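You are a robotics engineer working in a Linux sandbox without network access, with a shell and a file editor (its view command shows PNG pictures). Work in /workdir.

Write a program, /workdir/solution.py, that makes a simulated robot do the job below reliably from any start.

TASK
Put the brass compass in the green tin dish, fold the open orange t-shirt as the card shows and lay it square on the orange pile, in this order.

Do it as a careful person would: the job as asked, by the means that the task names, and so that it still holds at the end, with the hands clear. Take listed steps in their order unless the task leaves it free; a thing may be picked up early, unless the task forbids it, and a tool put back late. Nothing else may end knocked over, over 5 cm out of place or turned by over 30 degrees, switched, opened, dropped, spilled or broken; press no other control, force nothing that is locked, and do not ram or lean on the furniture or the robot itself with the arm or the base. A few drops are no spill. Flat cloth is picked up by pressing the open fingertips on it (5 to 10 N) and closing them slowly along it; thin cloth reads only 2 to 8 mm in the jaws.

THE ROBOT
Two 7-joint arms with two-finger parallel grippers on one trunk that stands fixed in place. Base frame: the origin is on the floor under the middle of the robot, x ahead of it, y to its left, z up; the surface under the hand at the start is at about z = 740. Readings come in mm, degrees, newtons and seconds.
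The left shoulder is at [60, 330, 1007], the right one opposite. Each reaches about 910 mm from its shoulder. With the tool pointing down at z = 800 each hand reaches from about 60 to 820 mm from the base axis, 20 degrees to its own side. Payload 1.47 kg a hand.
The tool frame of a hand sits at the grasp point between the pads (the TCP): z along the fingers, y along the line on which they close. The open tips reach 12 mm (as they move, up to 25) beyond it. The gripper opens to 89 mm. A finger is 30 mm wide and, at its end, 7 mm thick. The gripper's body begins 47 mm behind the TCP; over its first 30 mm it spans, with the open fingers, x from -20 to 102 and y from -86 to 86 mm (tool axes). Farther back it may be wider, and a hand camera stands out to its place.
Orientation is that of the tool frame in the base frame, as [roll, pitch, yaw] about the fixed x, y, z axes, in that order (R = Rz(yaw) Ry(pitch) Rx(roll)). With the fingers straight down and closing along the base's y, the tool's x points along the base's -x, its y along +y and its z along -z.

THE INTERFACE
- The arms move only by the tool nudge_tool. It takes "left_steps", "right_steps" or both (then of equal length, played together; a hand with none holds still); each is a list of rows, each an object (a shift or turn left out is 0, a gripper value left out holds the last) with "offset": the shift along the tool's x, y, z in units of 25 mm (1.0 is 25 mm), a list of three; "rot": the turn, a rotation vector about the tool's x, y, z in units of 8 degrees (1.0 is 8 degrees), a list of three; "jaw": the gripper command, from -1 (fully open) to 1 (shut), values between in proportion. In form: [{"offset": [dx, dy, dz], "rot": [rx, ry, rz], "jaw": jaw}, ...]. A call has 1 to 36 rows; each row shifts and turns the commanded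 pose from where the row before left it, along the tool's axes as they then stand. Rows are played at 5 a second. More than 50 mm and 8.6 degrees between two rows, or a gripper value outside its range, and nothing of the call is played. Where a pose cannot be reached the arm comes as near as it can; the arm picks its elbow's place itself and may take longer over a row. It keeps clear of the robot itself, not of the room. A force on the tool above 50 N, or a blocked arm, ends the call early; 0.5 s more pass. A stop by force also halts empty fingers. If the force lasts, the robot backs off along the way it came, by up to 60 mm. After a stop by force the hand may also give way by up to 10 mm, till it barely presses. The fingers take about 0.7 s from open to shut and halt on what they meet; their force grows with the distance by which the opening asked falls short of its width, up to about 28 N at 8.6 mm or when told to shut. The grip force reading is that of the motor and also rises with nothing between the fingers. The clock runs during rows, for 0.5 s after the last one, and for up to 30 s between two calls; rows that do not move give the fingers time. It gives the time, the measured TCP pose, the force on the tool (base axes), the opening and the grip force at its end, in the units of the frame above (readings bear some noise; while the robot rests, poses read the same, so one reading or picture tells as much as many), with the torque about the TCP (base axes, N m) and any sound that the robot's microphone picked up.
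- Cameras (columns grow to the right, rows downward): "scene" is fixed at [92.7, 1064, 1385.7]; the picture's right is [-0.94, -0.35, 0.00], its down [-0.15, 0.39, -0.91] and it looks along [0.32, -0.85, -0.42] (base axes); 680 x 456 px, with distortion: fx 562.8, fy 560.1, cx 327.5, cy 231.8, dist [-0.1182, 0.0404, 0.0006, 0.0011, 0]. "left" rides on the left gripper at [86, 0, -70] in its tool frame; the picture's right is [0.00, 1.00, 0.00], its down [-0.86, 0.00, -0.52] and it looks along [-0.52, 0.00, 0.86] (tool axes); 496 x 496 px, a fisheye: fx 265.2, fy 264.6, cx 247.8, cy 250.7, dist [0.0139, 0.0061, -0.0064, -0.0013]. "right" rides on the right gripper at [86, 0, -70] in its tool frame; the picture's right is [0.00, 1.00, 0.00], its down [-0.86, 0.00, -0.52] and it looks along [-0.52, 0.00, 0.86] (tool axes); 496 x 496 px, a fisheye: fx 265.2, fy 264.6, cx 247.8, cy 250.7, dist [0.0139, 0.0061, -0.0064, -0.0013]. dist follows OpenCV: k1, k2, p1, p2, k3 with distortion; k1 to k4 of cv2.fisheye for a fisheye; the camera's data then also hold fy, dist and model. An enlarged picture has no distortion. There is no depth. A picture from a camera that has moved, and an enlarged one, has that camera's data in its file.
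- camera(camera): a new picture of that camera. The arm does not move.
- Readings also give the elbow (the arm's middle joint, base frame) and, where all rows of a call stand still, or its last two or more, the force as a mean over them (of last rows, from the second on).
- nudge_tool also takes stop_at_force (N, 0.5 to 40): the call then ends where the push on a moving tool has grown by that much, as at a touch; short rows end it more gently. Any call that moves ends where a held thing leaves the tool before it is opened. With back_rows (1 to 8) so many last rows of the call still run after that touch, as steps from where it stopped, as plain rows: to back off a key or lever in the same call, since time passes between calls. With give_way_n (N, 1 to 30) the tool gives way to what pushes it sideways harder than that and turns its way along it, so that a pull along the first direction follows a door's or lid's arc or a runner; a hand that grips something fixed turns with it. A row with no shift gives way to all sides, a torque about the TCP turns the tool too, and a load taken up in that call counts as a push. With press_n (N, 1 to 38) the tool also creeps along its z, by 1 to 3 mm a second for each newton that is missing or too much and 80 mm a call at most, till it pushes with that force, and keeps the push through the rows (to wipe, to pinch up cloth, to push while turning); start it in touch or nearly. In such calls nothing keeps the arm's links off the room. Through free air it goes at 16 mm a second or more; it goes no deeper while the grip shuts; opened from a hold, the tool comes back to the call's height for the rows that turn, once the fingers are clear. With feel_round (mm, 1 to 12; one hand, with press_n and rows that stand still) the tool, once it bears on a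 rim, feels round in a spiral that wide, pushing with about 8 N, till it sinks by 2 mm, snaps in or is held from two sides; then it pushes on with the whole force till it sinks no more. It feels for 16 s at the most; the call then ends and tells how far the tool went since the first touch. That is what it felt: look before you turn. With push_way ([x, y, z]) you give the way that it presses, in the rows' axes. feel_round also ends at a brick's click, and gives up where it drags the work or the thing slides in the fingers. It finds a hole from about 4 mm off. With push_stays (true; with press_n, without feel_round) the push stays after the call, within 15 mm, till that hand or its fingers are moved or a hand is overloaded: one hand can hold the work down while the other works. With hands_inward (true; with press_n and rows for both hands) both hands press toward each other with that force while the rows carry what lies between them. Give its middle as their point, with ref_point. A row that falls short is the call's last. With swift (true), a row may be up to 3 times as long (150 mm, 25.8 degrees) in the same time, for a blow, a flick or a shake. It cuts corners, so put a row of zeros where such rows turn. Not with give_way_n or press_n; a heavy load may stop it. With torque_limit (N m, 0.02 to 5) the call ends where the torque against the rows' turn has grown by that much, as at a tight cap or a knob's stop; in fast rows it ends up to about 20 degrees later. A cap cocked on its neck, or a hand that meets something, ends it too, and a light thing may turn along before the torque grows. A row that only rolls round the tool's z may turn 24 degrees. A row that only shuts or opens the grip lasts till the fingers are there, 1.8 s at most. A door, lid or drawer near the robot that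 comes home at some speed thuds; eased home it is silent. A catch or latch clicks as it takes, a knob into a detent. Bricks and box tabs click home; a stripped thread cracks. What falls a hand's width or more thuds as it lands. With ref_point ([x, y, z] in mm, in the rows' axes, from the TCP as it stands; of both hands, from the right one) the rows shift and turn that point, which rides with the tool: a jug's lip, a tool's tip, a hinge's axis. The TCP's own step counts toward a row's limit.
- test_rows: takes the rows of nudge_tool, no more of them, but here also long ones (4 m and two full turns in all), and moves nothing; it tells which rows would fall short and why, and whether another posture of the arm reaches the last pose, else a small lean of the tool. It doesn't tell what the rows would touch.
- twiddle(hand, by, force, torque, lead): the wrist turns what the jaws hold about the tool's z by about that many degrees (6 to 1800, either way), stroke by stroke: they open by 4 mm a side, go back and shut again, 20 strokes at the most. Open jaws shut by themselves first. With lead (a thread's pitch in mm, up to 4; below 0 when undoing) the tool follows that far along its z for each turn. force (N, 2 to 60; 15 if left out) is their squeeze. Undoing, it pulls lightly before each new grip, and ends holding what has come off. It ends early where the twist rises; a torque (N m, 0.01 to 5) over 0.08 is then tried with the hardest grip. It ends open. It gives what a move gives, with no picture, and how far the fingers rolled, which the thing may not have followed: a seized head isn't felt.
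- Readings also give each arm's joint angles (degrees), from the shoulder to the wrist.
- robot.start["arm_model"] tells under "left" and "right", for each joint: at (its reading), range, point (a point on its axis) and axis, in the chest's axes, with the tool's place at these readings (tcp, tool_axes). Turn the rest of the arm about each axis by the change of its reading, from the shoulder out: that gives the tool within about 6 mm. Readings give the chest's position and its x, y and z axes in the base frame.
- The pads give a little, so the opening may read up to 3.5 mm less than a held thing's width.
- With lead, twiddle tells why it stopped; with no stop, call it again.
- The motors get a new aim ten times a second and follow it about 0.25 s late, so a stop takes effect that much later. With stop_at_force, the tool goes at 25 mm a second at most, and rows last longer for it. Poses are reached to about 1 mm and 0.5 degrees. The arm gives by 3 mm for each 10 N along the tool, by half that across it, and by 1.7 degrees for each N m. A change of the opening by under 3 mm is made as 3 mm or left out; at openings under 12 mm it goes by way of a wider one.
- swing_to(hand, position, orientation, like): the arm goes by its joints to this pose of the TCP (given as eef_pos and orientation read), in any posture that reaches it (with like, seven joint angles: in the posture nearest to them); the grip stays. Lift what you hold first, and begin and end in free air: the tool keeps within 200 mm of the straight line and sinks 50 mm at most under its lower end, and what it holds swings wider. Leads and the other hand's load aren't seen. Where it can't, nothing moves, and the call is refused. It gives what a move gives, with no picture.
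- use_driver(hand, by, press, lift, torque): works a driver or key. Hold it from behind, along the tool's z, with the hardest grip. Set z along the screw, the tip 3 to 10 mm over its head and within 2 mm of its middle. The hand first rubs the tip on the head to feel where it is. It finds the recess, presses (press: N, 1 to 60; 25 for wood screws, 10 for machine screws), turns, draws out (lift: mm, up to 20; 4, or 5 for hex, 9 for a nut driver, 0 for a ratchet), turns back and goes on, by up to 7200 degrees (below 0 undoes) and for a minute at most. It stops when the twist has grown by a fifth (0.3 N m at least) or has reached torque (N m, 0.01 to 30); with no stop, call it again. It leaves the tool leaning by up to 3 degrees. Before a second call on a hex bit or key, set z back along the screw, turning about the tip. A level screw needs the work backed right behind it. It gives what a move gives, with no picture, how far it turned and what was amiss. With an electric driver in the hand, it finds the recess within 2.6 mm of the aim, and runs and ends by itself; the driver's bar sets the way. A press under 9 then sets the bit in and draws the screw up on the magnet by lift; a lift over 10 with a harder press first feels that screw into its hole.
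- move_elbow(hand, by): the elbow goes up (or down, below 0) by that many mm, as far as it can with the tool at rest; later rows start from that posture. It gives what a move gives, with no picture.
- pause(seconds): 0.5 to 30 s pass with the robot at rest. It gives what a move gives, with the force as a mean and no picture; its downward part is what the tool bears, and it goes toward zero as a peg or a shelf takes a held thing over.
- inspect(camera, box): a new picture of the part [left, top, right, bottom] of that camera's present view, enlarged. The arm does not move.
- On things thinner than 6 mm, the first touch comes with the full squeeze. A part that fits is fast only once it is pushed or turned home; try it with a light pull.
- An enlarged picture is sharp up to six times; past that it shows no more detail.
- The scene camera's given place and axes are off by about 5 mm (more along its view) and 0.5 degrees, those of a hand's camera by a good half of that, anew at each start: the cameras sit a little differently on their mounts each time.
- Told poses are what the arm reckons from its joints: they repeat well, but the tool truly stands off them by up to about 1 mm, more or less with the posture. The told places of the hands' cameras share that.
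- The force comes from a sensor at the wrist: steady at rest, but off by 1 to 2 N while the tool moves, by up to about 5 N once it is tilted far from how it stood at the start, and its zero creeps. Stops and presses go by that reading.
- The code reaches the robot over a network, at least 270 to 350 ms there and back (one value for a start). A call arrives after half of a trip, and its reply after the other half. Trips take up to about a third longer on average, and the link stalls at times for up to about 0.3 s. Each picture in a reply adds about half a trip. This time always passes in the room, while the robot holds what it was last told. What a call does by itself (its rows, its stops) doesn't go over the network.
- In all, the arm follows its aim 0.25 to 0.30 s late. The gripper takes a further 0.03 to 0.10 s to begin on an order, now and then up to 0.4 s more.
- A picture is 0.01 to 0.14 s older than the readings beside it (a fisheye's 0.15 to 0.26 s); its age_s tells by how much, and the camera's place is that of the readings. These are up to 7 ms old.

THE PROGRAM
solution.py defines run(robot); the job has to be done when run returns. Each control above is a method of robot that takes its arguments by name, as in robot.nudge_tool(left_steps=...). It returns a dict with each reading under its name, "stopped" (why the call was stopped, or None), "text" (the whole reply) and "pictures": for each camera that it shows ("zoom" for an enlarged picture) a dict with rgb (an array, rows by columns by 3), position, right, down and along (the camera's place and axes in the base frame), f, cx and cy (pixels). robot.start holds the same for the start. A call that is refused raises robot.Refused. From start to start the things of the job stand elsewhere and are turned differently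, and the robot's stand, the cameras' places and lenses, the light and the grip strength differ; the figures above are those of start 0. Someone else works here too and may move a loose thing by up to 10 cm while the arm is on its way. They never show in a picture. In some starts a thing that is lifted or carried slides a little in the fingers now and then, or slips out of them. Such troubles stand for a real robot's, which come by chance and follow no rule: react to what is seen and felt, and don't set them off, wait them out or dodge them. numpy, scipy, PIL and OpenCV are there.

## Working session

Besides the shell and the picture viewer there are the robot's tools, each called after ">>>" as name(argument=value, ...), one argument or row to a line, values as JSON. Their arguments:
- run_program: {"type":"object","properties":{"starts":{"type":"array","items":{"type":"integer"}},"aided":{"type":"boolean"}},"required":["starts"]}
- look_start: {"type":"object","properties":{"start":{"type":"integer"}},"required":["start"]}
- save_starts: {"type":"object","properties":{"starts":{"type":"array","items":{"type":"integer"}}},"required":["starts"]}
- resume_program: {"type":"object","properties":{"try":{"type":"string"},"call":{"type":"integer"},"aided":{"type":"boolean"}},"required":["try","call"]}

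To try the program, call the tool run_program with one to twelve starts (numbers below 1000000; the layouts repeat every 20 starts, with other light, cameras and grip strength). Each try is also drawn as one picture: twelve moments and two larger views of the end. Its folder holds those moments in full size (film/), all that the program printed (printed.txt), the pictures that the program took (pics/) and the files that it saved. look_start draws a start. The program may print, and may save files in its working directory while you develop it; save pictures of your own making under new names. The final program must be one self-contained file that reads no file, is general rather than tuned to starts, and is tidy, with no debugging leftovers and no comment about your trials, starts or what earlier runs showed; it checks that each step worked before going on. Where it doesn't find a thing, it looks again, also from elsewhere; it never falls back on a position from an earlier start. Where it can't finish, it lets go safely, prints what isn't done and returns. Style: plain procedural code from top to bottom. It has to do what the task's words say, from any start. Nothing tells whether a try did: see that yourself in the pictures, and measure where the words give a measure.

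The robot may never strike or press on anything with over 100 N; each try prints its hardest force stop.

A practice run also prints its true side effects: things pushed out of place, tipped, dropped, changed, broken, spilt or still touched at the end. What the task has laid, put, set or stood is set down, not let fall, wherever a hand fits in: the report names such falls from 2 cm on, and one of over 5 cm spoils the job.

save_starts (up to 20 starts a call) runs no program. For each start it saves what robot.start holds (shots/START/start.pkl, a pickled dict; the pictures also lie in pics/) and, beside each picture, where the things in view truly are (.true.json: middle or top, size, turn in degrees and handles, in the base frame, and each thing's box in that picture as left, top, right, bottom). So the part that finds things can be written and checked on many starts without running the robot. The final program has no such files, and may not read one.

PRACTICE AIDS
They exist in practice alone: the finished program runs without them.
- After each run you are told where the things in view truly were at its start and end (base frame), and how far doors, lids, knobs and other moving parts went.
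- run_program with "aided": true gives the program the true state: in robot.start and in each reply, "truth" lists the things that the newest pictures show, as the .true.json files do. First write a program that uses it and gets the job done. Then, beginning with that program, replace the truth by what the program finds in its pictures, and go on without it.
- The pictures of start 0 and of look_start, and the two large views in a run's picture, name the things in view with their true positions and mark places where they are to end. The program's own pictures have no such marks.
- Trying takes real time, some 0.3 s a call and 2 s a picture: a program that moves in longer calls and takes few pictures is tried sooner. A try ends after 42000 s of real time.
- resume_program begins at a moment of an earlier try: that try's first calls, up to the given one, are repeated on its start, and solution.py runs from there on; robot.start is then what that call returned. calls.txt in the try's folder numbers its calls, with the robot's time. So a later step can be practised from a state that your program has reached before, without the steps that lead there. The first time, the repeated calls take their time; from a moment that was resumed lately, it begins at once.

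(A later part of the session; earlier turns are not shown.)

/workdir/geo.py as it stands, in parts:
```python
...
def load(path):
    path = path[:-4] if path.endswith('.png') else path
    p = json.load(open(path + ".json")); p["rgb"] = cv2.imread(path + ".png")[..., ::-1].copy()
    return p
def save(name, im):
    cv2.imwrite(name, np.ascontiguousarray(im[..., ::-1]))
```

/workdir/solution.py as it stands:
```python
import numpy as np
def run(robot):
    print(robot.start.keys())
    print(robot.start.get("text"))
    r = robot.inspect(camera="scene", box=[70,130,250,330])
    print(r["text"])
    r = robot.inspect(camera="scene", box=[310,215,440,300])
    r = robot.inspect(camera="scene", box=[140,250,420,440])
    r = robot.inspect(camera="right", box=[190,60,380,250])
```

View /workdir/view/a.png

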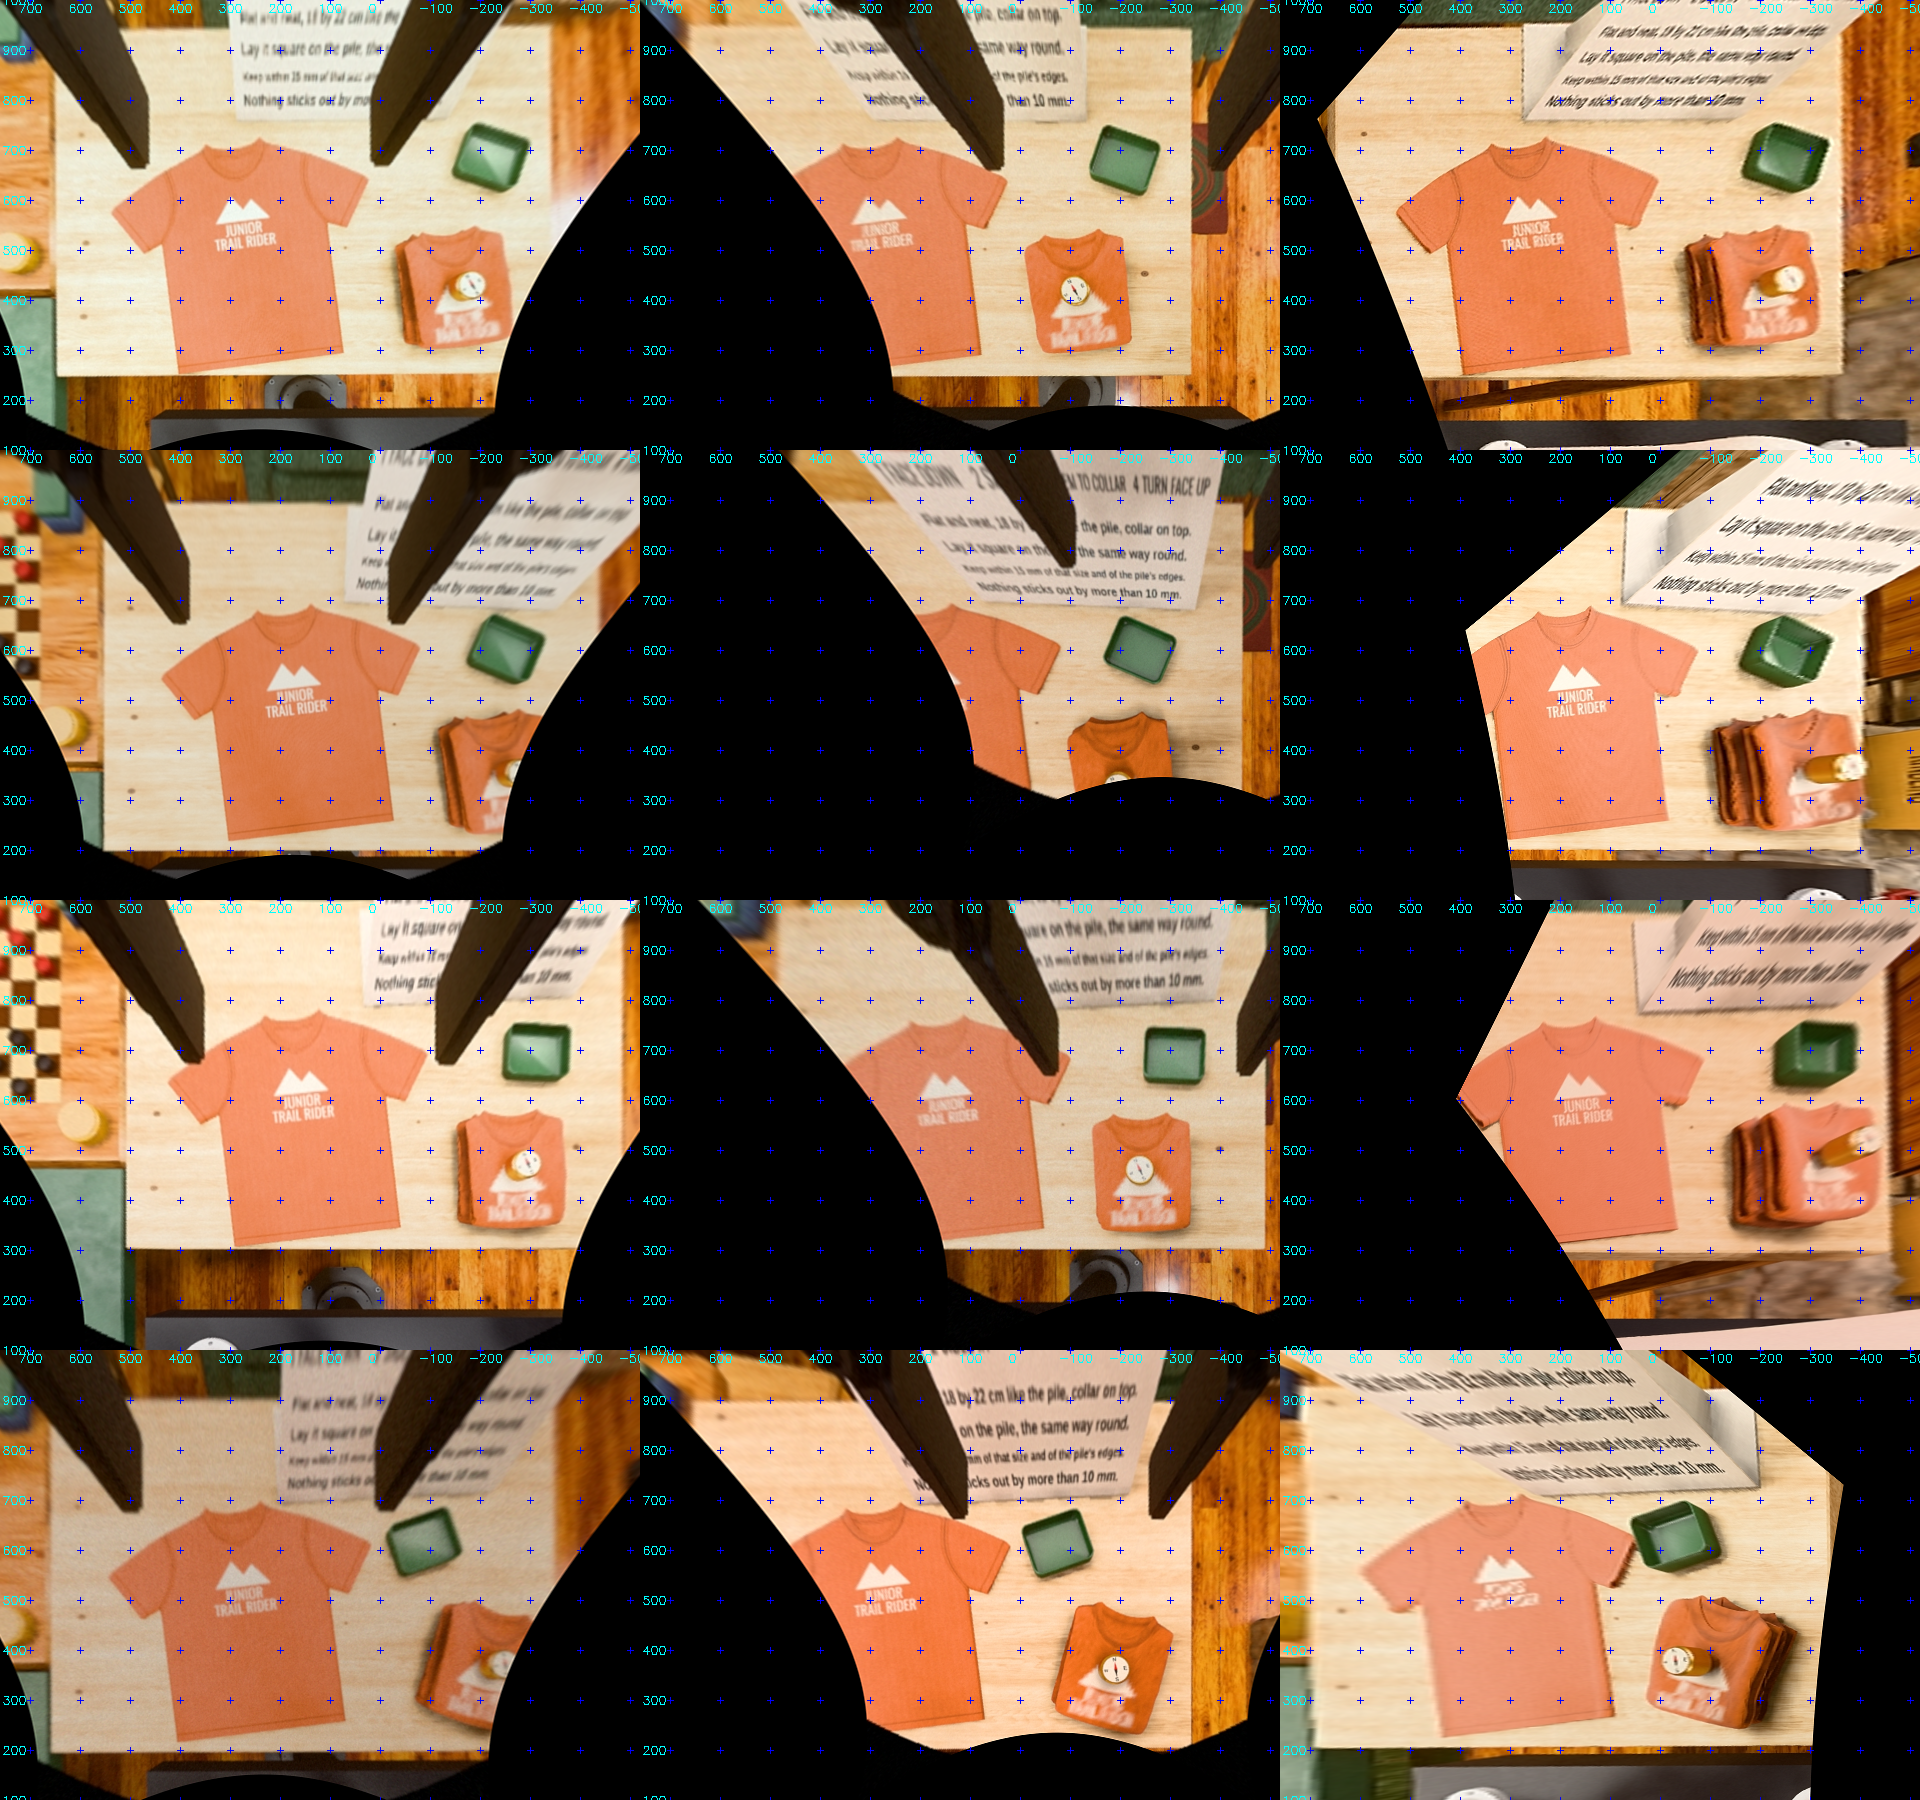

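```bash
cd /workdir; mkdir -p exp; cat > exp/lib.py <<'EOF'
import time
import numpy as np, cv2
from scipy.spatial.transform import Rotation as Rot, Slerp
HANDS=("left","right")
S={}
DOWN=np.array([[-1.,0,0],[0,1,0],[0,0,-1]])
def Rz(a): return Rot.from_euler("z",a,degrees=True).as_matrix()
def Rx(a): return Rot.from_euler("x",a,degrees=True).as_matrix()
def Ry(a): return Rot.from_euler("y",a,degrees=True).as_matrix()
def ori(yaw=0,lean=0,roll=0):
    # yaw about vertical; lean>0: fingers point forward (away from camera side); roll about the tool x
    return Rz(yaw)@Ry(-lean)@Rx(roll)@DOWN
def note(r):
    if "left_eef_pos" in r: S["r"]=r
    return r
def pose(h):
    r=S["r"]
    return np.array(r[h+"_eef_pos"],float), Rot.from_euler("xyz",r[h+"_orientation"],degrees=True).as_matrix()
def jaw_of(gap): return float(np.clip(1-2*gap/89.0,-1,1))
def row(p0,R0,p1,R1,gap=None):
    d={"offset":[float(v) for v in R0.T@(p1-p0)/25],"rot":[float(v) for v in Rot.from_matrix(R0.T@R1).as_rotvec(degrees=True)/8]}
    if gap is not None: d["jaw"]=jaw_of(gap)
    return d
def show(tag=""):
    r=S["r"]
    print(tag,"t=%.1f"%r["clock"],"real=%.0f"%(time.time()-S["t0"]),"stopped",r["stopped"], *["| %s %s %s F%s gap %.1f g %.1f"%(h[0],r[h+"_eef_pos"],r[h+"_orientation"],r[h+"_wrist_force"],r[h+"_finger_gap"],r[h+"_gripper_force"]) for h in HANDS])
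def dense(paths,step=40,turn=7.5):
    # paths: hand -> list of (p,R,gap[,min rows]); returns hand -> dense list
    cur={h:pose(h) for h in paths}; out={h:[] for h in paths}
    for i in range(len(next(iter(paths.values())))):
        n=1
        for h in paths:
            w=paths[h][i]
            n=max(n,int(np.ceil(np.linalg.norm(np.array(w[0])-cur[h][0])/step)),int(np.ceil(np.degrees(Rot.from_matrix(cur[h][1].T@w[1]).magnitude())/turn)),w[3] if len(w)>3 else 1)
        for h in paths:
            w=paths[h][i]; p0,R0=cur[h]; p1=np.array(w[0],float)
            rv=Rot.from_matrix(R0.T@w[1]).as_rotvec()
            for k in range(1,n+1):
                out[h].append((p0+(p1-p0)*k/n,R0@Rot.from_rotvec(rv*k/n).as_matrix(),w[2] if len(w)>2 else None))
            cur[h]=(p1,w[1])
    return out
def move(step=40,turn=7.5,tag="",kw={},**paths):
    D=dense(paths,step,turn); n=len(next(iter(D.values())))
    for a in range(0,n,36):
        args={}
        for h in D:
            p,R=pose(h); rows=[]
            for q,Q,g in D[h][a:a+36]:
                rows.append(row(p,R,q,Q,g)); p,R=q,Q
            args[h+"_steps"]=rows
        r=note(S["robot"].nudge_tool(**args,**kw)); show(tag)
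        if r["stopped"]: print(r["text"]); break
    return r
def still(hands,gaps,tag="",**kw):
    r=note(S["robot"].nudge_tool(**{h+"_steps":[{"jaw":jaw_of(g)} if g is not None else {"offset":[0,0,0]} for g in gaps] for h in hands},**kw)); show(tag)
    return r
def begin(robot):
    S["robot"]=robot; S["t0"]=time.time(); note(robot.start); show("begin")
def cam(c): return S["robot"].camera(camera=c)
def zoom(c,box): return S["robot"].inspect(camera=c,box=[int(b) for b in box])
def truth(r,name):
    for t in r.get("truth",[]):
        if t["name"]==name: return t
def project(pic, P):
    d = np.asarray(P, float) - np.asarray(pic["position"])
    x, y, z = d @ np.asarray(pic["right"]), d @ np.asarray(pic["down"]), d @ np.asarray(pic["along"])
    k = pic.get("dist")
    if pic.get("model") == "fisheye":
        r = np.hypot(x, y) + 1e-9
        t = np.arctan2(r, z)
        s = t * (1 + k[0]*t**2 + k[1]*t**4 + k[2]*t**6 + k[3]*t**8) / r
        a, b = x*s, y*s
    else:
        a, b = x/z, y/z
        if k is not None:
            r2 = a*a+b*b
            g = 1 + k[0]*r2 + k[1]*r2**2 + k[4]*r2**3
            a, b = a*g + 2*k[2]*a*b + k[3]*(r2+2*a*a), b*g + k[2]*(r2+2*b*b) + 2*k[3]*a*b
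    return pic["cx"] + pic["f"]*a, pic["cy"] + pic.get("fy", pic["f"])*b
EOF
cat > exp/e1.py <<'EOF'
def run(robot):
    begin(robot)
    print(robot.start["truth"])
    L=np.array([655,425,770.]);Rp=np.array([688,135,770.])
    r=move(left=[(L+[0,0,80],ori(0),50),(L,ori(0),50)],right=[(Rp+[-30,-30,150],ori(35,20),50),(Rp,ori(35,20),50)])
    print(r["text"]); print(list(r["pictures"]))
    r=still(HANDS,[50]*10,"press",press_n=7)
    print(r["text"])
    r=still(HANDS,list(np.linspace(46,0,12))+[0,0],"close",press_n=7)
    print(r["text"])
    cam("left");cam("right")
    r=move(left=[(L+[0,0,80],ori(0),0)],right=[(Rp+[0,0,80],ori(35,20),0)],step=15)
    cam("left");cam("scene")
EOF
cat > mk.sh <<'EOF'
#!/bin/bash
cd /workdir; cat exp/lib.py "$@" > solution.py
EOF
chmod +x mk.sh; ./mk.sh exp/e1.py
```

```text
(no output)
```

>>> run_program(
  starts=[0],
  aided=true,
)

```text
start 0: the program ran to its end; ended at 20 s after 8 calls; force stops 0; side effects: club tee is still touched; picture: runs/003_start0/film.png
truly, at the start (base frame, mm): brass compass middle [410.0, -119.0, 791.0], turned -60.0 degrees; compass dish top [671.0, -208.0, 744.0], turned -109.0 degrees; orange t-shirt middle [503.0, 269.0, 742.0], its own corners (two of the hem, then the upper outer ends) [[253.0, 406.0, 742.0], [293.0, 76.0, 742.0], [647.0, 32.0, 743.0], [586.0, 533.0, 743.0]], the middle of its top edge [704.0, 293.0, 742.0], 100% lying open; folded orange t-shirt middle [415.0, -123.0, 771.0], turned -83.0 degrees; folded orange t-shirt middle [427.0, -115.0, 750.0], turned -86.0 degrees; green tin dish middle [671.0, -208.0, 750.0], turned -109.0 degrees
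truly, at the end (base frame, mm): orange t-shirt middle [533.0, 274.0, 762.0], its own corners (two of the hem, then the upper outer ends) [[285.0, 406.0, 742.0], [337.0, 77.0, 742.0], [689.0, 52.0, 759.0], [649.0, 480.0, 742.0]], the middle of its top edge [695.0, 300.0, 818.0], 92% lying open; folding card middle [853.0, 77.0, 873.0], turned -90.0 degrees; green tin dish middle [671.0, -208.0, 750.0], turned -109.0 degrees; tin of beeswax middle [500.0, 740.0, 737.0], turned 90.0 degrees; folded orange t-shirt middle [427.0, -115.0, 750.0], turned -86.0 degrees; folded orange t-shirt middle [415.0, -123.0, 771.0], turned -83.0 degrees; checker middle [624.0, 825.0, 730.0], turned 90.0 degrees; waxing sponge middle [950.0, 740.0, 741.0], turned -180.0 degrees
6.9]
chest axes: [[1.0, 0.0, 0.0], [0.0, 1.0, 0.0], [0.0, 0.0, 1.0]]
[]
press t=7.0 real=62 stopped None | l [656.2, 424.3, 764.4] [-179.8, 0.2, 180.0] F[-0.6, -0.5, 7.3] gap 50.4 g 1.3 | r [691.5, 138.7, 767.5] [179.8, 20.5, -145.3] F[-1.6, 0.6, 6.7] gap 50.8 g 1.3
clock: 7.0
left_eef_pos: [656.2, 424.3, 764.4]
left_orientation: [-179.8, 0.2, 180.0]
left_wrist_force: [-0.6, -0.5, 7.3]
left_mean force: [-0.73, -0.36, 5.55]
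left_torque: [-0.15, 0.11, -0.03]
left_finger_gap: 50.4
left_gripper_force: 1.3
left_joint angles: [135.3, -51.9, -134.1, 92.0, -43.2, 55.2, -164.2]
left_elbow: [266.1, 480.8, 1159.1]
right_eef_pos: [691.5, 138.7, 767.5]
right_orientation: [179.8, 20.5, -145.3]
right_wrist_force: [-1.6, 0.6, 6.7]
right_mean force: [-1.34, 0.23, 5.02]
right_torque: [0.11, 0.19, 0.01]
right_finger_gap: 50.8
right_gripper_force: 1.3
right_joint angles: [32.1, 68.5, 9.5, 50.2, -12.7, 41.6, -172.7]
right_elbow: [302.0, -168.1, 1066.1]
left joints allow a turn about the tool's z of: [20.0, -360.0]
right joints allow a turn about the tool's z of: [360.0, -10.0]
chest position: [-0.4, -0.0, 1006.9]
chest axes: [[1.0, 0.0, 0.0004], [0.0, 1.0, 0.0001], [-0.0004, -0.0001, 1.0]]
close t=15.8 real=274 stopped None | l [657.0, 419.9, 766.7] [-179.6, 0.3, 179.6] F[-1.1, -4.2, 8.1] gap 3.6 g 28.0 | r [691.2, 141.4, 770.4] [179.4, 20.7, -145.0] F[-1.9, 3.9, 8.0] gap 2.8 g 5.1
clock: 15.8
left_eef_pos: [657.0, 419.9, 766.7]
left_orientation: [-179.6, 0.3, 179.6]
left_wrist_force: [-1.1, -4.2, 8.1]
left_mean force: [-0.49, -3.78, 7.11]
left_torque: [-0.14, 0.09, 0.02]
left_finger_gap: 3.6
left_gripper_force: 28.0
left_joint angles: [135.1, -52.1, -133.3, 92.0, -43.6, 55.5, -164.0]
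left_elbow: [266.0, 482.1, 1159.0]
right_eef_pos: [691.2, 141.4, 770.4]
right_orientation: [179.4, 20.7, -145.0]
right_wrist_force: [-1.9, 3.9, 8.0]
right_mean force: [-1.66, 3.56, 7.8]
right_torque: [0.11, 0.12, -0.03]
right_finger_gap: 2.8
right_gripper_force: 5.1
right_joint angles: [31.9, 68.5, 10.0, 50.0, -12.6, 41.7, -173.2]
right_elbow: [303.2, -168.0, 1065.9]
left joints allow a turn about the tool's z of: [20.0, -360.0]
right joints allow a turn about the tool's z of: [360.0, -10.0]
chest position: [-0.5, -0.0, 1006.9]
chest axes: [[1.0, 0.0, 0.0004], [0.0, 1.0, 0.0002], [-0.0004, -0.0002, 1.0]]
 t=18.8 real=323 stopped None | l [653.9, 424.9, 844.6] [-179.7, -0.1, -179.9] F[1.1, -4.0, -0.7] gap 3.6 g 27.6 | r [686.2, 134.8, 841.2] [-179.9, 19.6, -144.8] F[-0.8, 4.4, -0.5] gap 3.2 g 5.3
```

```bash
cd /workdir; ls runs/*/pics | tail -30
```

```text
000_left.json
000_left.png
000_right.json
000_right.png
000_scene.json
000_scene.png
001_zoom.json
001_zoom.png
002_zoom.json
002_zoom.png
003_zoom.json
003_zoom.png
004_zoom.json
004_zoom.png

runs/003_start0/pics:
000_left.json
000_left.png
000_right.json
000_right.png
000_scene.json
000_scene.png
006_left.json
006_left.png
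007_right.json
007_right.png
009_left.json
009_left.png
010_scene.json
010_scene.png
```

```bash
cd /workdir; head -c 3500 runs/003_start0/printed.txt | tail -c 2600; cat runs/003_start0/calls.txt; python3 -c "
import cv2,numpy as np
d='runs/003_start0/pics/'
a=[cv2.imread(d+n+'.png') for n in ['006_left','007_right','009_left']]
b=cv2.resize(cv2.imread(d+'010_scene.png'),None,fx=1488/680,fy=1488/680,interpolation=cv2.INTER_CUBIC)
cv2.imwrite('view/a.png',np.vstack([np.hstack(a),b[200:]]))"
```

```text
op_z': [761.0, 782.0]}, {'name': 'folded orange t-shirt', 'centre': [427.0, -115.0, 750.0], 'size': [189.0, 229.0, 21.0], 'yaw': -86.0, 'tilt': 0, 'foot_top_z': [738.0, 762.0]}, {'name': 'green tin dish', 'centre': [671.0, -208.0, 750.0], 'size': [120.0, 100.0, 20.0], 'yaw': -109.0, 'tilt': 0, 'foot_top_z': [740.0, 760.0]}]
 t=4.1 real=13 stopped None | l [655.1, 424.4, 769.3] [180.0, -0.1, -180.0] F[0.1, 0.0, -0.1] gap 50.0 g 0.0 | r [688.3, 134.3, 770.0] [-179.8, 20.1, -145.3] F[-0.3, -0.2, 0.2] gap 50.0 g 0.1
clock: 4.1
left_eef_pos: [655.1, 424.4, 769.3]
left_orientation: [180.0, -0.1, -180.0]
left_wrist_force: [0.1, 0.0, -0.1]
left_torque: [0.0, 0.01, 0.01]
left_finger_gap: 50.0
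left_gripper_force: 0.0
left_joint angles: [135.3, -51.1, -134.1, 92.2, -42.6, 55.7, -164.2]
left_elbow: [265.1, 480.1, 1162.9]
right_eef_pos: [688.3, 134.3, 770.0]
right_orientation: [-179.8, 20.1, -145.3]
right_wrist_force: [-0.3, -0.2, 0.2]
right_torque: [0.02, -0.03, -0.01]
right_finger_gap: 50.0
right_gripper_force: 0.1
right_joint angles: [31.9, 66.6, 9.2, 53.2, -12.8, 40.9, -172.3]
right_elbow: [300.9, -170.0, 1076.1]
left joints allow a turn about the tool's z of: [20.0, -360.0]
right joints allow a turn about the tool's z of: [360.0, -10.0]
chest position: [-0.1, 0.1, 1006.9]
chest axes: [[1.0, 0.0, 0.0], [0.0, 1.0, 0.0], [0.0, 0.0, 1.0]]
[]
press t=7.0 real=62 stopped None | l [656.2, 424.3, 764.4] [-179.8, 0.2, 180.0] F[-0.6, -0.5, 7.3] gap 50.4 g 1.3 | r [691.5, 138.7, 767.5] [179.8, 20.5, -145.3] F[-1.6, 0.6, 6.7] gap 50.8 g 1.3
clock: 7.0
left_eef_pos: [656.2, 424.3, 764.4]
left_orientation: [-179.8, 0.2, 180.0]
left_wrist_force: [-0.6, -0.5, 7.3]
left_mean force: [-0.73, -0.36, 5.55]
left_torque: [-0.15, 0.11, -0.03]
left_finger_gap: 50.4
left_gripper_force: 1.3
left_joint angles: [135.3, -51.9, -134.1, 92.0, -43.2, 55.2, -164.2]
left_elbow: [266.1, 480.8, 1159.1]
right_eef_pos: [691.5, 138.7, 767.5]
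right_orientation: [179.8, 20.5, -145.3]
right_wrist_force: [-1.6, 0.6, 6.7]
right_mean force: [-1.34, 0.23, 5.02]
right_torque: [0.11, 0.19, 0.01]
right_finger_gap: 50.8
right_gripper_force: 1.3
right_joint angles: [32.1, 68.5, 9.5, 50.2, -12.7, 41.6, -172.7]
right_elbow: [302.0, -168.1, 1066.1]
left joints allow a turn about the tool's z of: [20.0, -360.0]
right joints allow a turn about the tool's z of: [360.0, -10.0]
chest position: [-0.4, -0.0, 1006.9]
chest axes: [[1.0, 0.0, 0.0004], [0.0, 1.0, 0.0001], [-0.0004, -0.0001, 1.0]]
close t=15.8 real=274 stopped None | l [657.0, 419.9, 766.7] [-179.6, 0.3, 179.6] F[-1.1, -4.2, 8.1] gap 3.6 g 28.0 | r [691.2, 141.1 4.1 s nudge_tool
2 7.0 s nudge_tool
3 15.8 s nudge_tool
4 16.1 s camera
5 16.6 s camera
6 18.8 s nudge_tool
7 19.1 s camera
8 19.6 s camera
```

View /workdir/view/a.png

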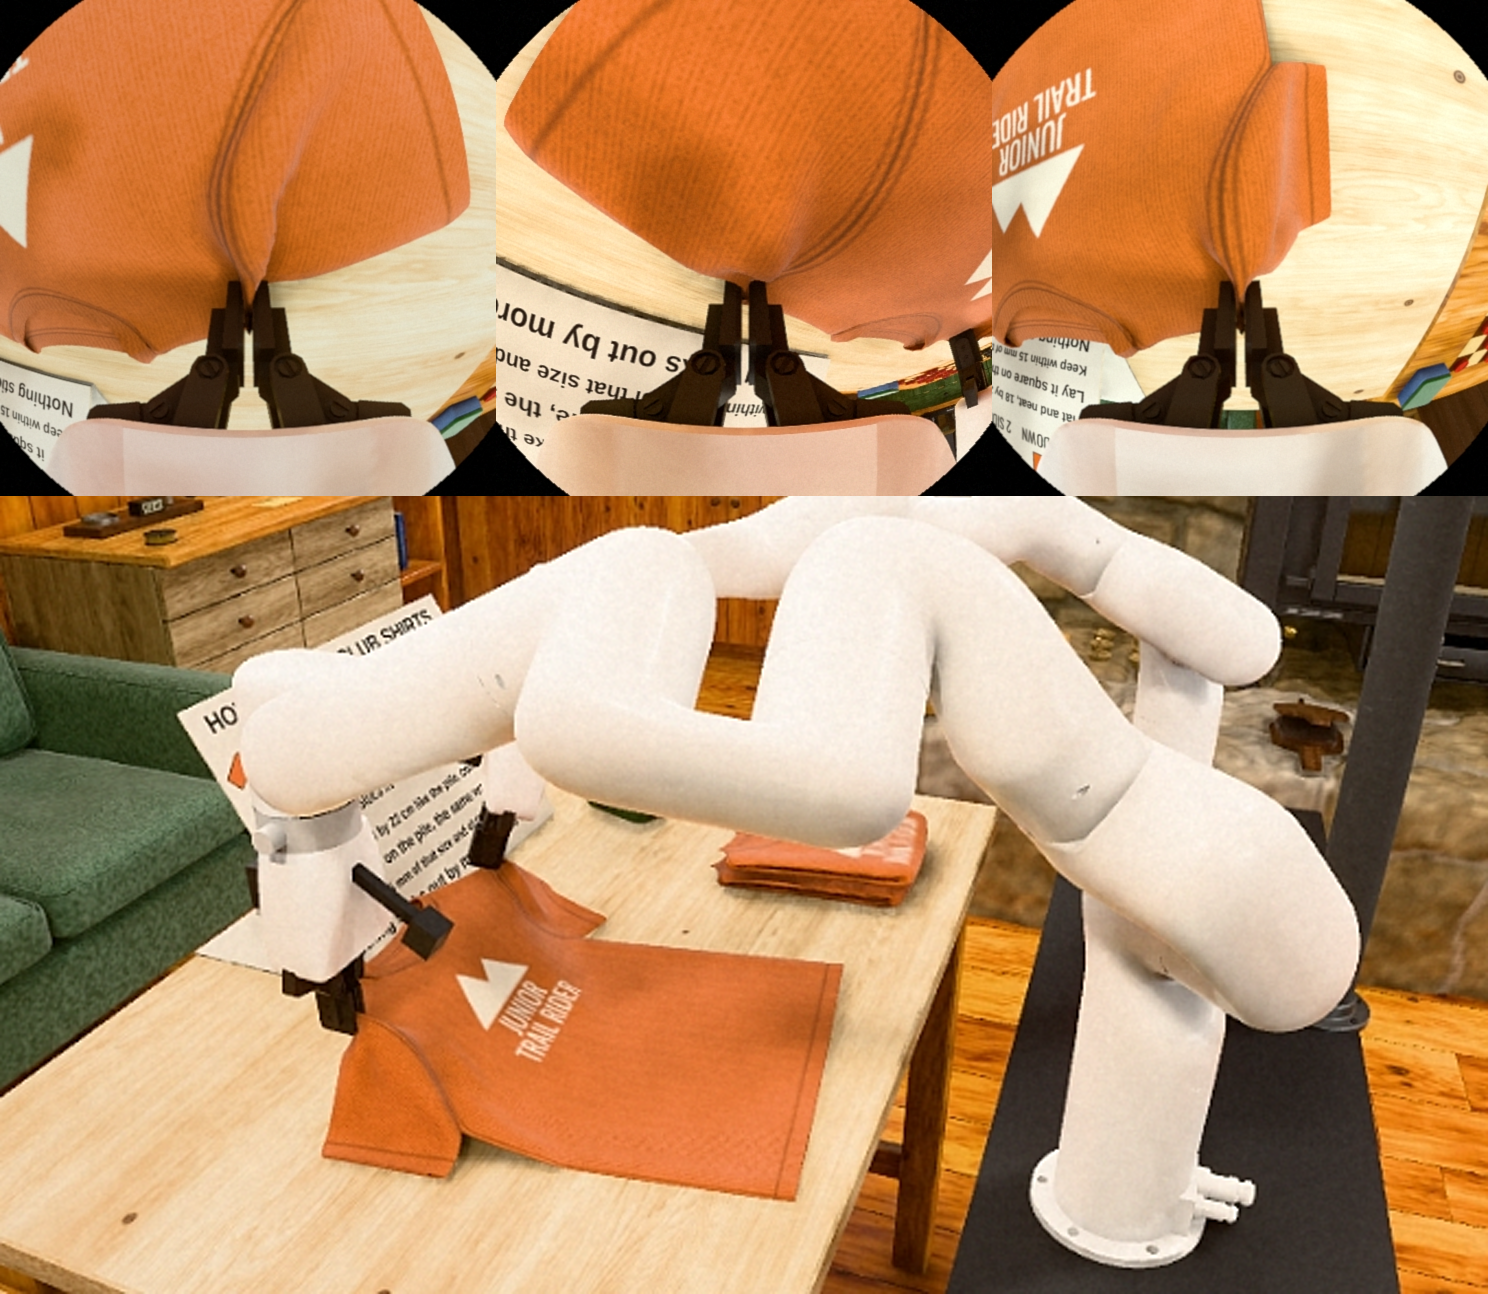

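```bash
cd /workdir; which gcc g++ cc clang tcc; python3 -c "import numba" ; python3 -c "import matplotlib; print('mpl')"; pip list 2>/dev/null | head -30
python3 -c "
from geo import *
p=load('runs/002_start0/pics/003_zoom')
print({k:v for k,v in p.items() if k!='rgb'})
s=pickle.load(open('shots/0/start.pkl','rb'))
o=np.array([273,241,742.]);u=np.array([431,52,0.]);u/=np.linalg.norm(u);v=np.array([-u[1],u[0],0])
out=[]
for pic in [s['pictures']['left'],p]:
    U,V=np.meshgrid(np.arange(480,-30,-.7),np.arange(290,-290,-.7),indexing='ij')
    a,b=project(pic,o+U[...,None]*u+V[...,None]*v)
    im=cv2.remap(pic['rgb'],a.astype('f4'),b.astype('f4'),cv2.INTER_CUBIC)
    for uu in range(0,481,50):
        for vv in range(-250,251,50):
            cv2.drawMarker(im,(int((290-vv)/.7),int((480-uu)/.7)),(0,0,255),cv2.MARKER_CROSS,7,1)
    out.append(im)
save('view/a.png',np.hstack(out))
"
cat >> exp/lib.py <<'EOF'
def test(tag="",**paths):
    args={}
    for h in paths:
        p,R=pose(h); rows=[]
        for w in paths[h]:
            rows.append(row(p,R,np.array(w[0],float),w[1])); p,R=np.array(w[0],float),w[1]
        args[h+"_steps"]=rows
    try:
        r=S["robot"].test_rows(**args); print("TEST",tag,r["text"], [k for k in r])
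    except S["robot"].Refused as e: print("TEST refused",tag,e)
def shirt_frame(r):
    t=truth(r,"orange t-shirt"); c=np.array(t["own_corners"]); o=(c[0]+c[1])/2; o[2]=0
    u=np.array(t["neck"])-o; u[2]=0; u/=np.linalg.norm(u); v=np.array([-u[1],u[0],0])
    return (lambda a,b,z: o+a*u+b*v+[0,0,z]), np.degrees(np.arctan2(u[1],u[0]))
EOF
cat > exp/e2.py <<'EOF'
def run(robot):
    begin(robot)
    F,a=shirt_frame(robot.start)
    for vv,uu in ((150,385),(210,355)):
      for lean in (10,25):
        test(f"flip {vv} {lean}",left=[(F(uu,vv,800),ori(a,0)),(F(uu,vv,765),ori(a,0)),([720,260+vv,950],ori(0,30)),([760,260+vv,1170],ori(0,65)),([560,260+vv,950],ori(0,35)),([320,260+vv,770],ori(0,25))],
             right=[(F(uu,-vv,800),ori(a,lean)),(F(uu,-vv,765),ori(a,lean)),([720,260-vv,950],ori(0,40)),([760,260-vv,1170],ori(0,65)),([560,260-vv,950],ori(0,35)),([320,260-vv,770],ori(0,25))])
    for y in (45,90,135,180,270,-45,-90): test(f"L yaw {y}",left=[([500,250,800],ori(y*k/3)) for k in range(4)])
    for y in (45,90,-45,-90,-135,-180,-270): test(f"R yaw {y}",right=[([500,50,800],ori(y*k/3)) for k in range(4)])
    test("side R a",left=[([690,90,800],ori(0)),([690,160,850],ori(0)),([690,230,770],ori(0))],right=[([350,10,800],ori(0)),([350,160,920],ori(0)),([350,320,770],ori(0,0,20))])
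    test("side R b",right=[([690,90,800],ori(0,20)),([690,160,850],ori(0,30)),([690,230,770],ori(20,35))],left=[([350,10,800],ori(0)),([350,160,920],ori(0)),([350,320,770],ori(0))])
    test("side L",left=[([690,410,800],ori(0)),([690,340,850],ori(0)),([690,270,770],ori(0))],right=[([350,490,800],ori(0,0,50)),([350,330,920],ori(0,0,30)),([350,180,770],ori(0,0,20))])
    for d in (100,120,140,160,180,200):
        test(f"close {d}",left=[([400,150+d/2,800],ori(0))],right=[([400,150-d/2,800],ori(0))])
        test(f"close90 {d}",left=[([400,250,900],ori(90)),([400,150+d/2,800],ori(90))],right=[([400,0,900],ori(-90)),([400,150-d/2,800],ori(-90))])
EOF
./mk.sh exp/e2.py
```

```text
{'position': [92.7, 1064.0, 1385.7], 'right': [-0.9366, -0.3504, 0.0], 'down': [-0.1463, 0.3911, -0.9086], 'along': [0.3184, -0.851, -0.4176], 'f': 1301.0, 'cx': 454.4, 'cy': -42.4, 'age_s': 0.019}which: no gcc in (/usr/local/sbin:/usr/local/bin:/usr/sbin:/usr/bin:/sbin:/bin)
which: no g++ in (/usr/local/sbin:/usr/local/bin:/usr/sbin:/usr/bin:/sbin:/bin)
which: no cc in (/usr/local/sbin:/usr/local/bin:/usr/sbin:/usr/bin:/sbin:/bin)
which: no clang in (/usr/local/sbin:/usr/local/bin:/usr/sbin:/usr/bin:/sbin:/bin)
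which: no tcc in (/usr/local/sbin:/usr/local/bin:/usr/sbin:/usr/bin:/sbin:/bin)
Traceback (most recent call last):
  File "<string>", line 1, in <module>
    import numba
ModuleNotFoundError: No module named 'numba'
Traceback (most recent call last):
  File "<string>", line 1, in <module>
    import matplotlib; print('mpl')
    ^^^^^^^^^^^^^^^^^
ModuleNotFoundError: No module named 'matplotlib'
```

View /workdir/view/a.png

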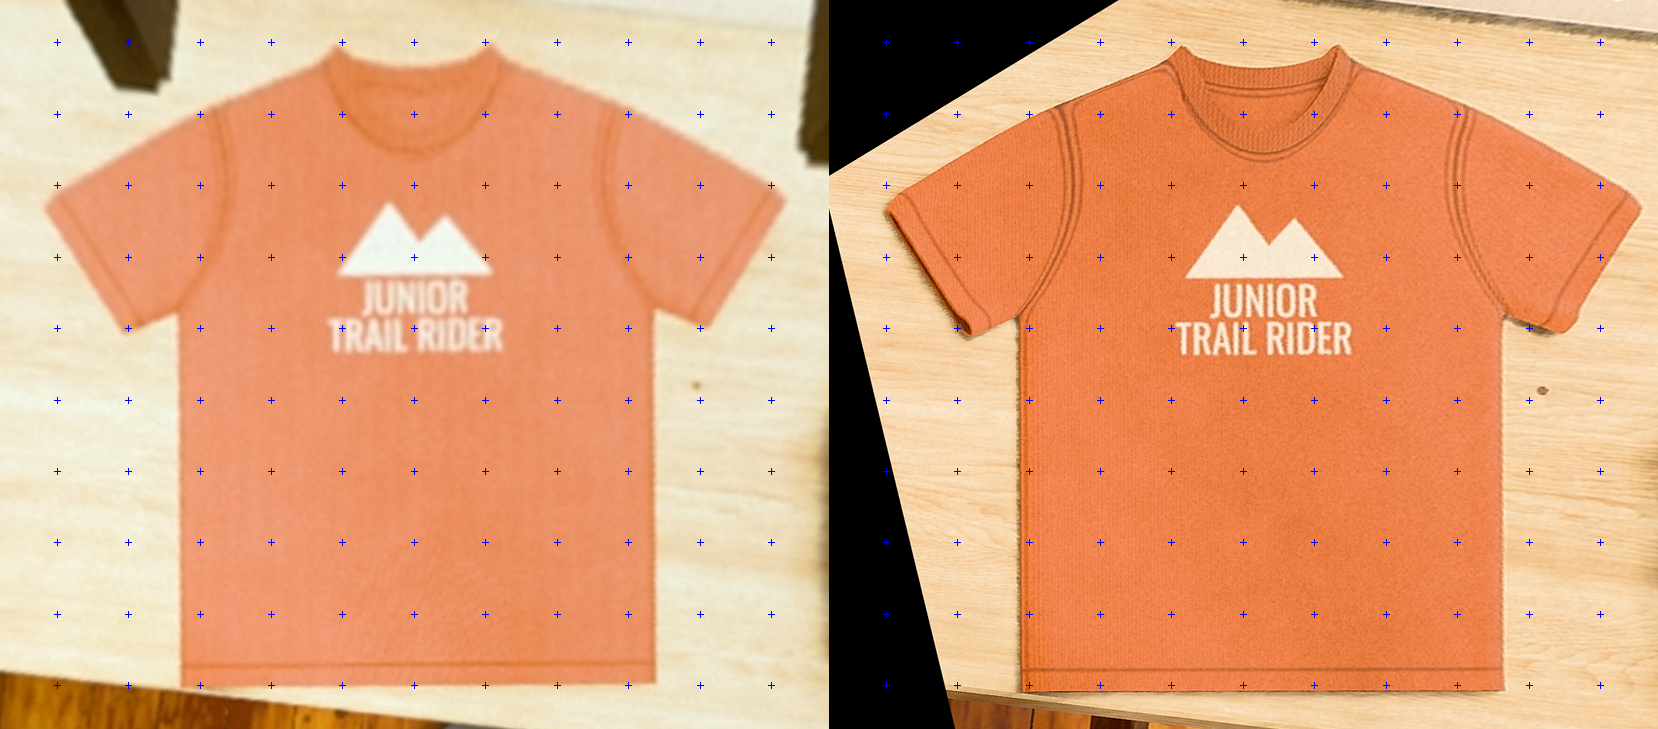

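>>> run_program(
  starts=[0],
  aided=true,
)

```text
start 0: the program ran to its end; ended at 10 s after 33 calls; force stops 0; side effects: none; picture: runs/004_start0/film.png
truly, at the start (base frame, mm): brass compass middle [410.0, -119.0, 791.0], turned -60.0 degrees; compass dish top [671.0, -208.0, 744.0], turned -109.0 degrees; orange t-shirt middle [503.0, 269.0, 742.0], its own corners (two of the hem, then the upper outer ends) [[253.0, 406.0, 742.0], [293.0, 76.0, 742.0], [647.0, 32.0, 743.0], [586.0, 533.0, 743.0]], the middle of its top edge [704.0, 293.0, 742.0], 100% lying open; folded orange t-shirt middle [415.0, -123.0, 771.0], turned -83.0 degrees; folded orange t-shirt middle [427.0, -115.0, 750.0], turned -86.0 degrees; green tin dish middle [671.0, -208.0, 750.0], turned -109.0 degrees
truly, at the end (base frame, mm): brass compass middle [410.0, -119.0, 791.0], turned -60.0 degrees; compass dish top [671.0, -208.0, 744.0], turned -109.0 degrees; orange t-shirt middle [503.0, 269.0, 742.0], its own corners (two of the hem, then the upper outer ends) [[253.0, 406.0, 742.0], [293.0, 76.0, 742.0], [647.0, 32.0, 743.0], [586.0, 533.0, 743.0]], the middle of its top edge [704.0, 293.0, 742.0], 100% lying open; folded orange t-shirt middle [415.0, -123.0, 771.0], turned -83.0 degrees; folded orange t-shirt middle [427.0, -115.0, 750.0], turned -86.0 degrees; green tin dish middle [671.0, -208.0, 750.0], turned -109.0 degrees
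ry row is in reach', 'truth', 'pictures']
TEST R yaw 90 right hand would fall short: row 4 (row 4: joint 7 at its end (1 is at the shoulder); short by 0.0 mm and 15.0 degrees; another posture of the arm reaches the last pose) ['stopped', 'text', 'right hand would fall short', 'truth', 'pictures']
TEST R yaw -45 every row is in reach ['stopped', 'text', 'every row is in reach', 'truth', 'pictures']
TEST R yaw -90 every row is in reach ['stopped', 'text', 'every row is in reach', 'truth', 'pictures']
TEST R yaw -135 every row is in reach ['stopped', 'text', 'every row is in reach', 'truth', 'pictures']
TEST R yaw -180 every row is in reach ['stopped', 'text', 'every row is in reach', 'truth', 'pictures']
TEST R yaw -270 every row is in reach ['stopped', 'text', 'every row is in reach', 'truth', 'pictures']
TEST side R a every row is in reach ['stopped', 'text', 'every row is in reach', 'truth', 'pictures']
TEST side R b right hand would fall short: row 3 (row 3: the arm is stretched; short by 9.0 mm and 2.0 degrees; no clear posture reaches the last pose from here) ['stopped', 'text', 'right hand would fall short', 'truth', 'pictures']
TEST side L every row is in reach ['stopped', 'text', 'every row is in reach', 'truth', 'pictures']
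TEST close 100 every row is in reach ['stopped', 'text', 'every row is in reach', 'truth', 'pictures']
TEST close90 100 every row is in reach ['stopped', 'text', 'every row is in reach', 'truth', 'pictures']
TEST close 120 every row is in reach ['stopped', 'text', 'every row is in reach', 'truth', 'pictures']
TEST close90 120 every row is in reach ['stopped', 'text', 'every row is in reach', 'truth', 'pictures']
TEST close 140 every row is in reach ['stopped', 'text', 'every row is in reach', 'truth', 'pictures']
TEST close90 140 every row is in reach ['stopped', 'text', 'every row is in reach', 'truth', 'pictures']
TEST close 160 every row is in reach ['stopped', 'text', 'every row is in reach', 'truth', 'pictures']
TEST close90 160 every row is in reach ['stopped', 'text', 'every row is in reach', 'truth', 'pictures']
TEST close 180 every row is in reach ['stopped', 'text', 'every row is in reach', 'truth', 'pictures']
TEST close90 180 every row is in reach ['stopped', 'text', 'every row is in reach', 'truth', 'pictures']
TEST close 200 every row is in reach ['stopped', 'text', 'every row is in reach', 'truth', 'pictures']
TEST close90 200 every row is in reach ['stopped', 'text', 'every row is in reach', 'truth', 'pictures']
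```

```bash
cd /workdir; cat $(ls -d runs/*|tail -1)/printed.txt
```

```text
begin t=0.0 real=0 stopped None | l [395.2, 240.9, 1072.5] [180.0, 0.0, -179.9] F[0.0, 0.0, 0.0] gap 88.8 g 0.1 | r [428.9, -173.9, 1039.5] [-180.0, 0.0, -179.9] F[0.0, 0.0, 0.0] gap 88.8 g 0.0
TEST flip 150 10 right hand would fall short: row 1, 2 (row 1: the arm is stretched; short by 15.0 mm and 0.0 degrees; another posture of the arm reaches the last pose) ['stopped', 'text', 'right hand would fall short', 'truth', 'pictures']
TEST flip 150 25 every row is in reach ['stopped', 'text', 'every row is in reach', 'truth', 'pictures']
TEST flip 210 10 every row is in reach ['stopped', 'text', 'every row is in reach', 'truth', 'pictures']
TEST flip 210 25 every row is in reach ['stopped', 'text', 'every row is in reach', 'truth', 'pictures']
TEST L yaw 45 every row is in reach ['stopped', 'text', 'every row is in reach', 'truth', 'pictures']
TEST L yaw 90 every row is in reach ['stopped', 'text', 'every row is in reach', 'truth', 'pictures']
TEST L yaw 135 every row is in reach ['stopped', 'text', 'every row is in reach', 'truth', 'pictures']
TEST L yaw 180 every row is in reach ['stopped', 'text', 'every row is in reach', 'truth', 'pictures']
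TEST L yaw 270 every row is in reach ['stopped', 'text', 'every row is in reach', 'truth', 'pictures']
TEST L yaw -45 every row is in reach ['stopped', 'text', 'every row is in reach', 'truth', 'pictures']
TEST L yaw -90 left hand would fall short: row 3, 4 (row 3: joint 7 at its end (1 is at the shoulder); short by 0.0 mm and 4.0 degrees; another posture of the arm reaches the last pose) ['stopped', 'text', 'left hand would fall short', 'truth', 'pictures']
TEST R yaw 45 every row is in reach ['stopped', 'text', 'every row is in reach', 'truth', 'pictures']
TEST R yaw 90 right hand would fall short: row 4 (row 4: joint 7 at its end (1 is at the shoulder); short by 0.0 mm and 15.0 degrees; another posture of the arm reaches the last pose) ['stopped', 'text', 'right hand would fall short', 'truth', 'pictures']
TEST R yaw -45 every row is in reach ['stopped', 'text', 'every row is in reach', 'truth', 'pictures']
TEST R yaw -90 every row is in reach ['stopped', 'text', 'every row is in reach', 'truth', 'pictures']
TEST R yaw -135 every row is in reach ['stopped', 'text', 'every row is in reach', 'truth', 'pictures']
TEST R yaw -180 every row is in reach ['stopped', 'text', 'every row is in reach', 'truth', 'pictures']
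TEST R yaw -270 every row is in reach ['stopped', 'text', 'every row is in reach', 'truth', 'pictures']
TEST side R a every row is in reach ['stopped', 'text', 'every row is in reach', 'truth', 'pictures']
TEST side R b right hand would fall short: row 3 (row 3: the arm is stretched; short by 9.0 mm and 2.0 degrees; no clear posture reaches the last pose from here) ['stopped', 'text', 'right hand would fall short', 'truth', 'pictures']
TEST side L every row is in reach ['stopped', 'text', 'every row is in reach', 'truth', 'pictures']
TEST close 100 every row is in reach ['stopped', 'text', 'every row is in reach', 'truth', 'pictures']
TEST close90 100 every row is in reach ['stopped', 'text', 'every row is in reach', 'truth', 'pictures']
TEST close 120 every row is in reach ['stopped', 'text', 'every row is in reach', 'truth', 'pictures']
TEST close90 120 every row is in reach ['stopped', 'text', 'every row is in reach', 'truth', 'pictures']
TEST close 140 every row is in reach ['stopped', 'text', 'every row is in reach', 'truth', 'pictures']
TEST close90 140 every row is in reach ['stopped', 'text', 'every row is in reach', 'truth', 'pictures']
TEST close 160 every row is in reach ['stopped', 'text', 'every row is in reach', 'truth', 'pictures']
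TEST close90 160 every row is in reach ['stopped', 'text', 'every row is in reach', 'truth', 'pictures']
TEST close 180 every row is in reach ['stopped', 'text', 'every row is in reach', 'truth', 'pictures']
TEST close90 180 every row is in reach ['stopped', 'text', 'every row is in reach', 'truth', 'pictures']
TEST close 200 every row is in reach ['stopped', 'text', 'every row is in reach', 'truth', 'pictures']
TEST close90 200 every row is in reach ['stopped', 'text', 'every row is in reach', 'truth', 'pictures']
```

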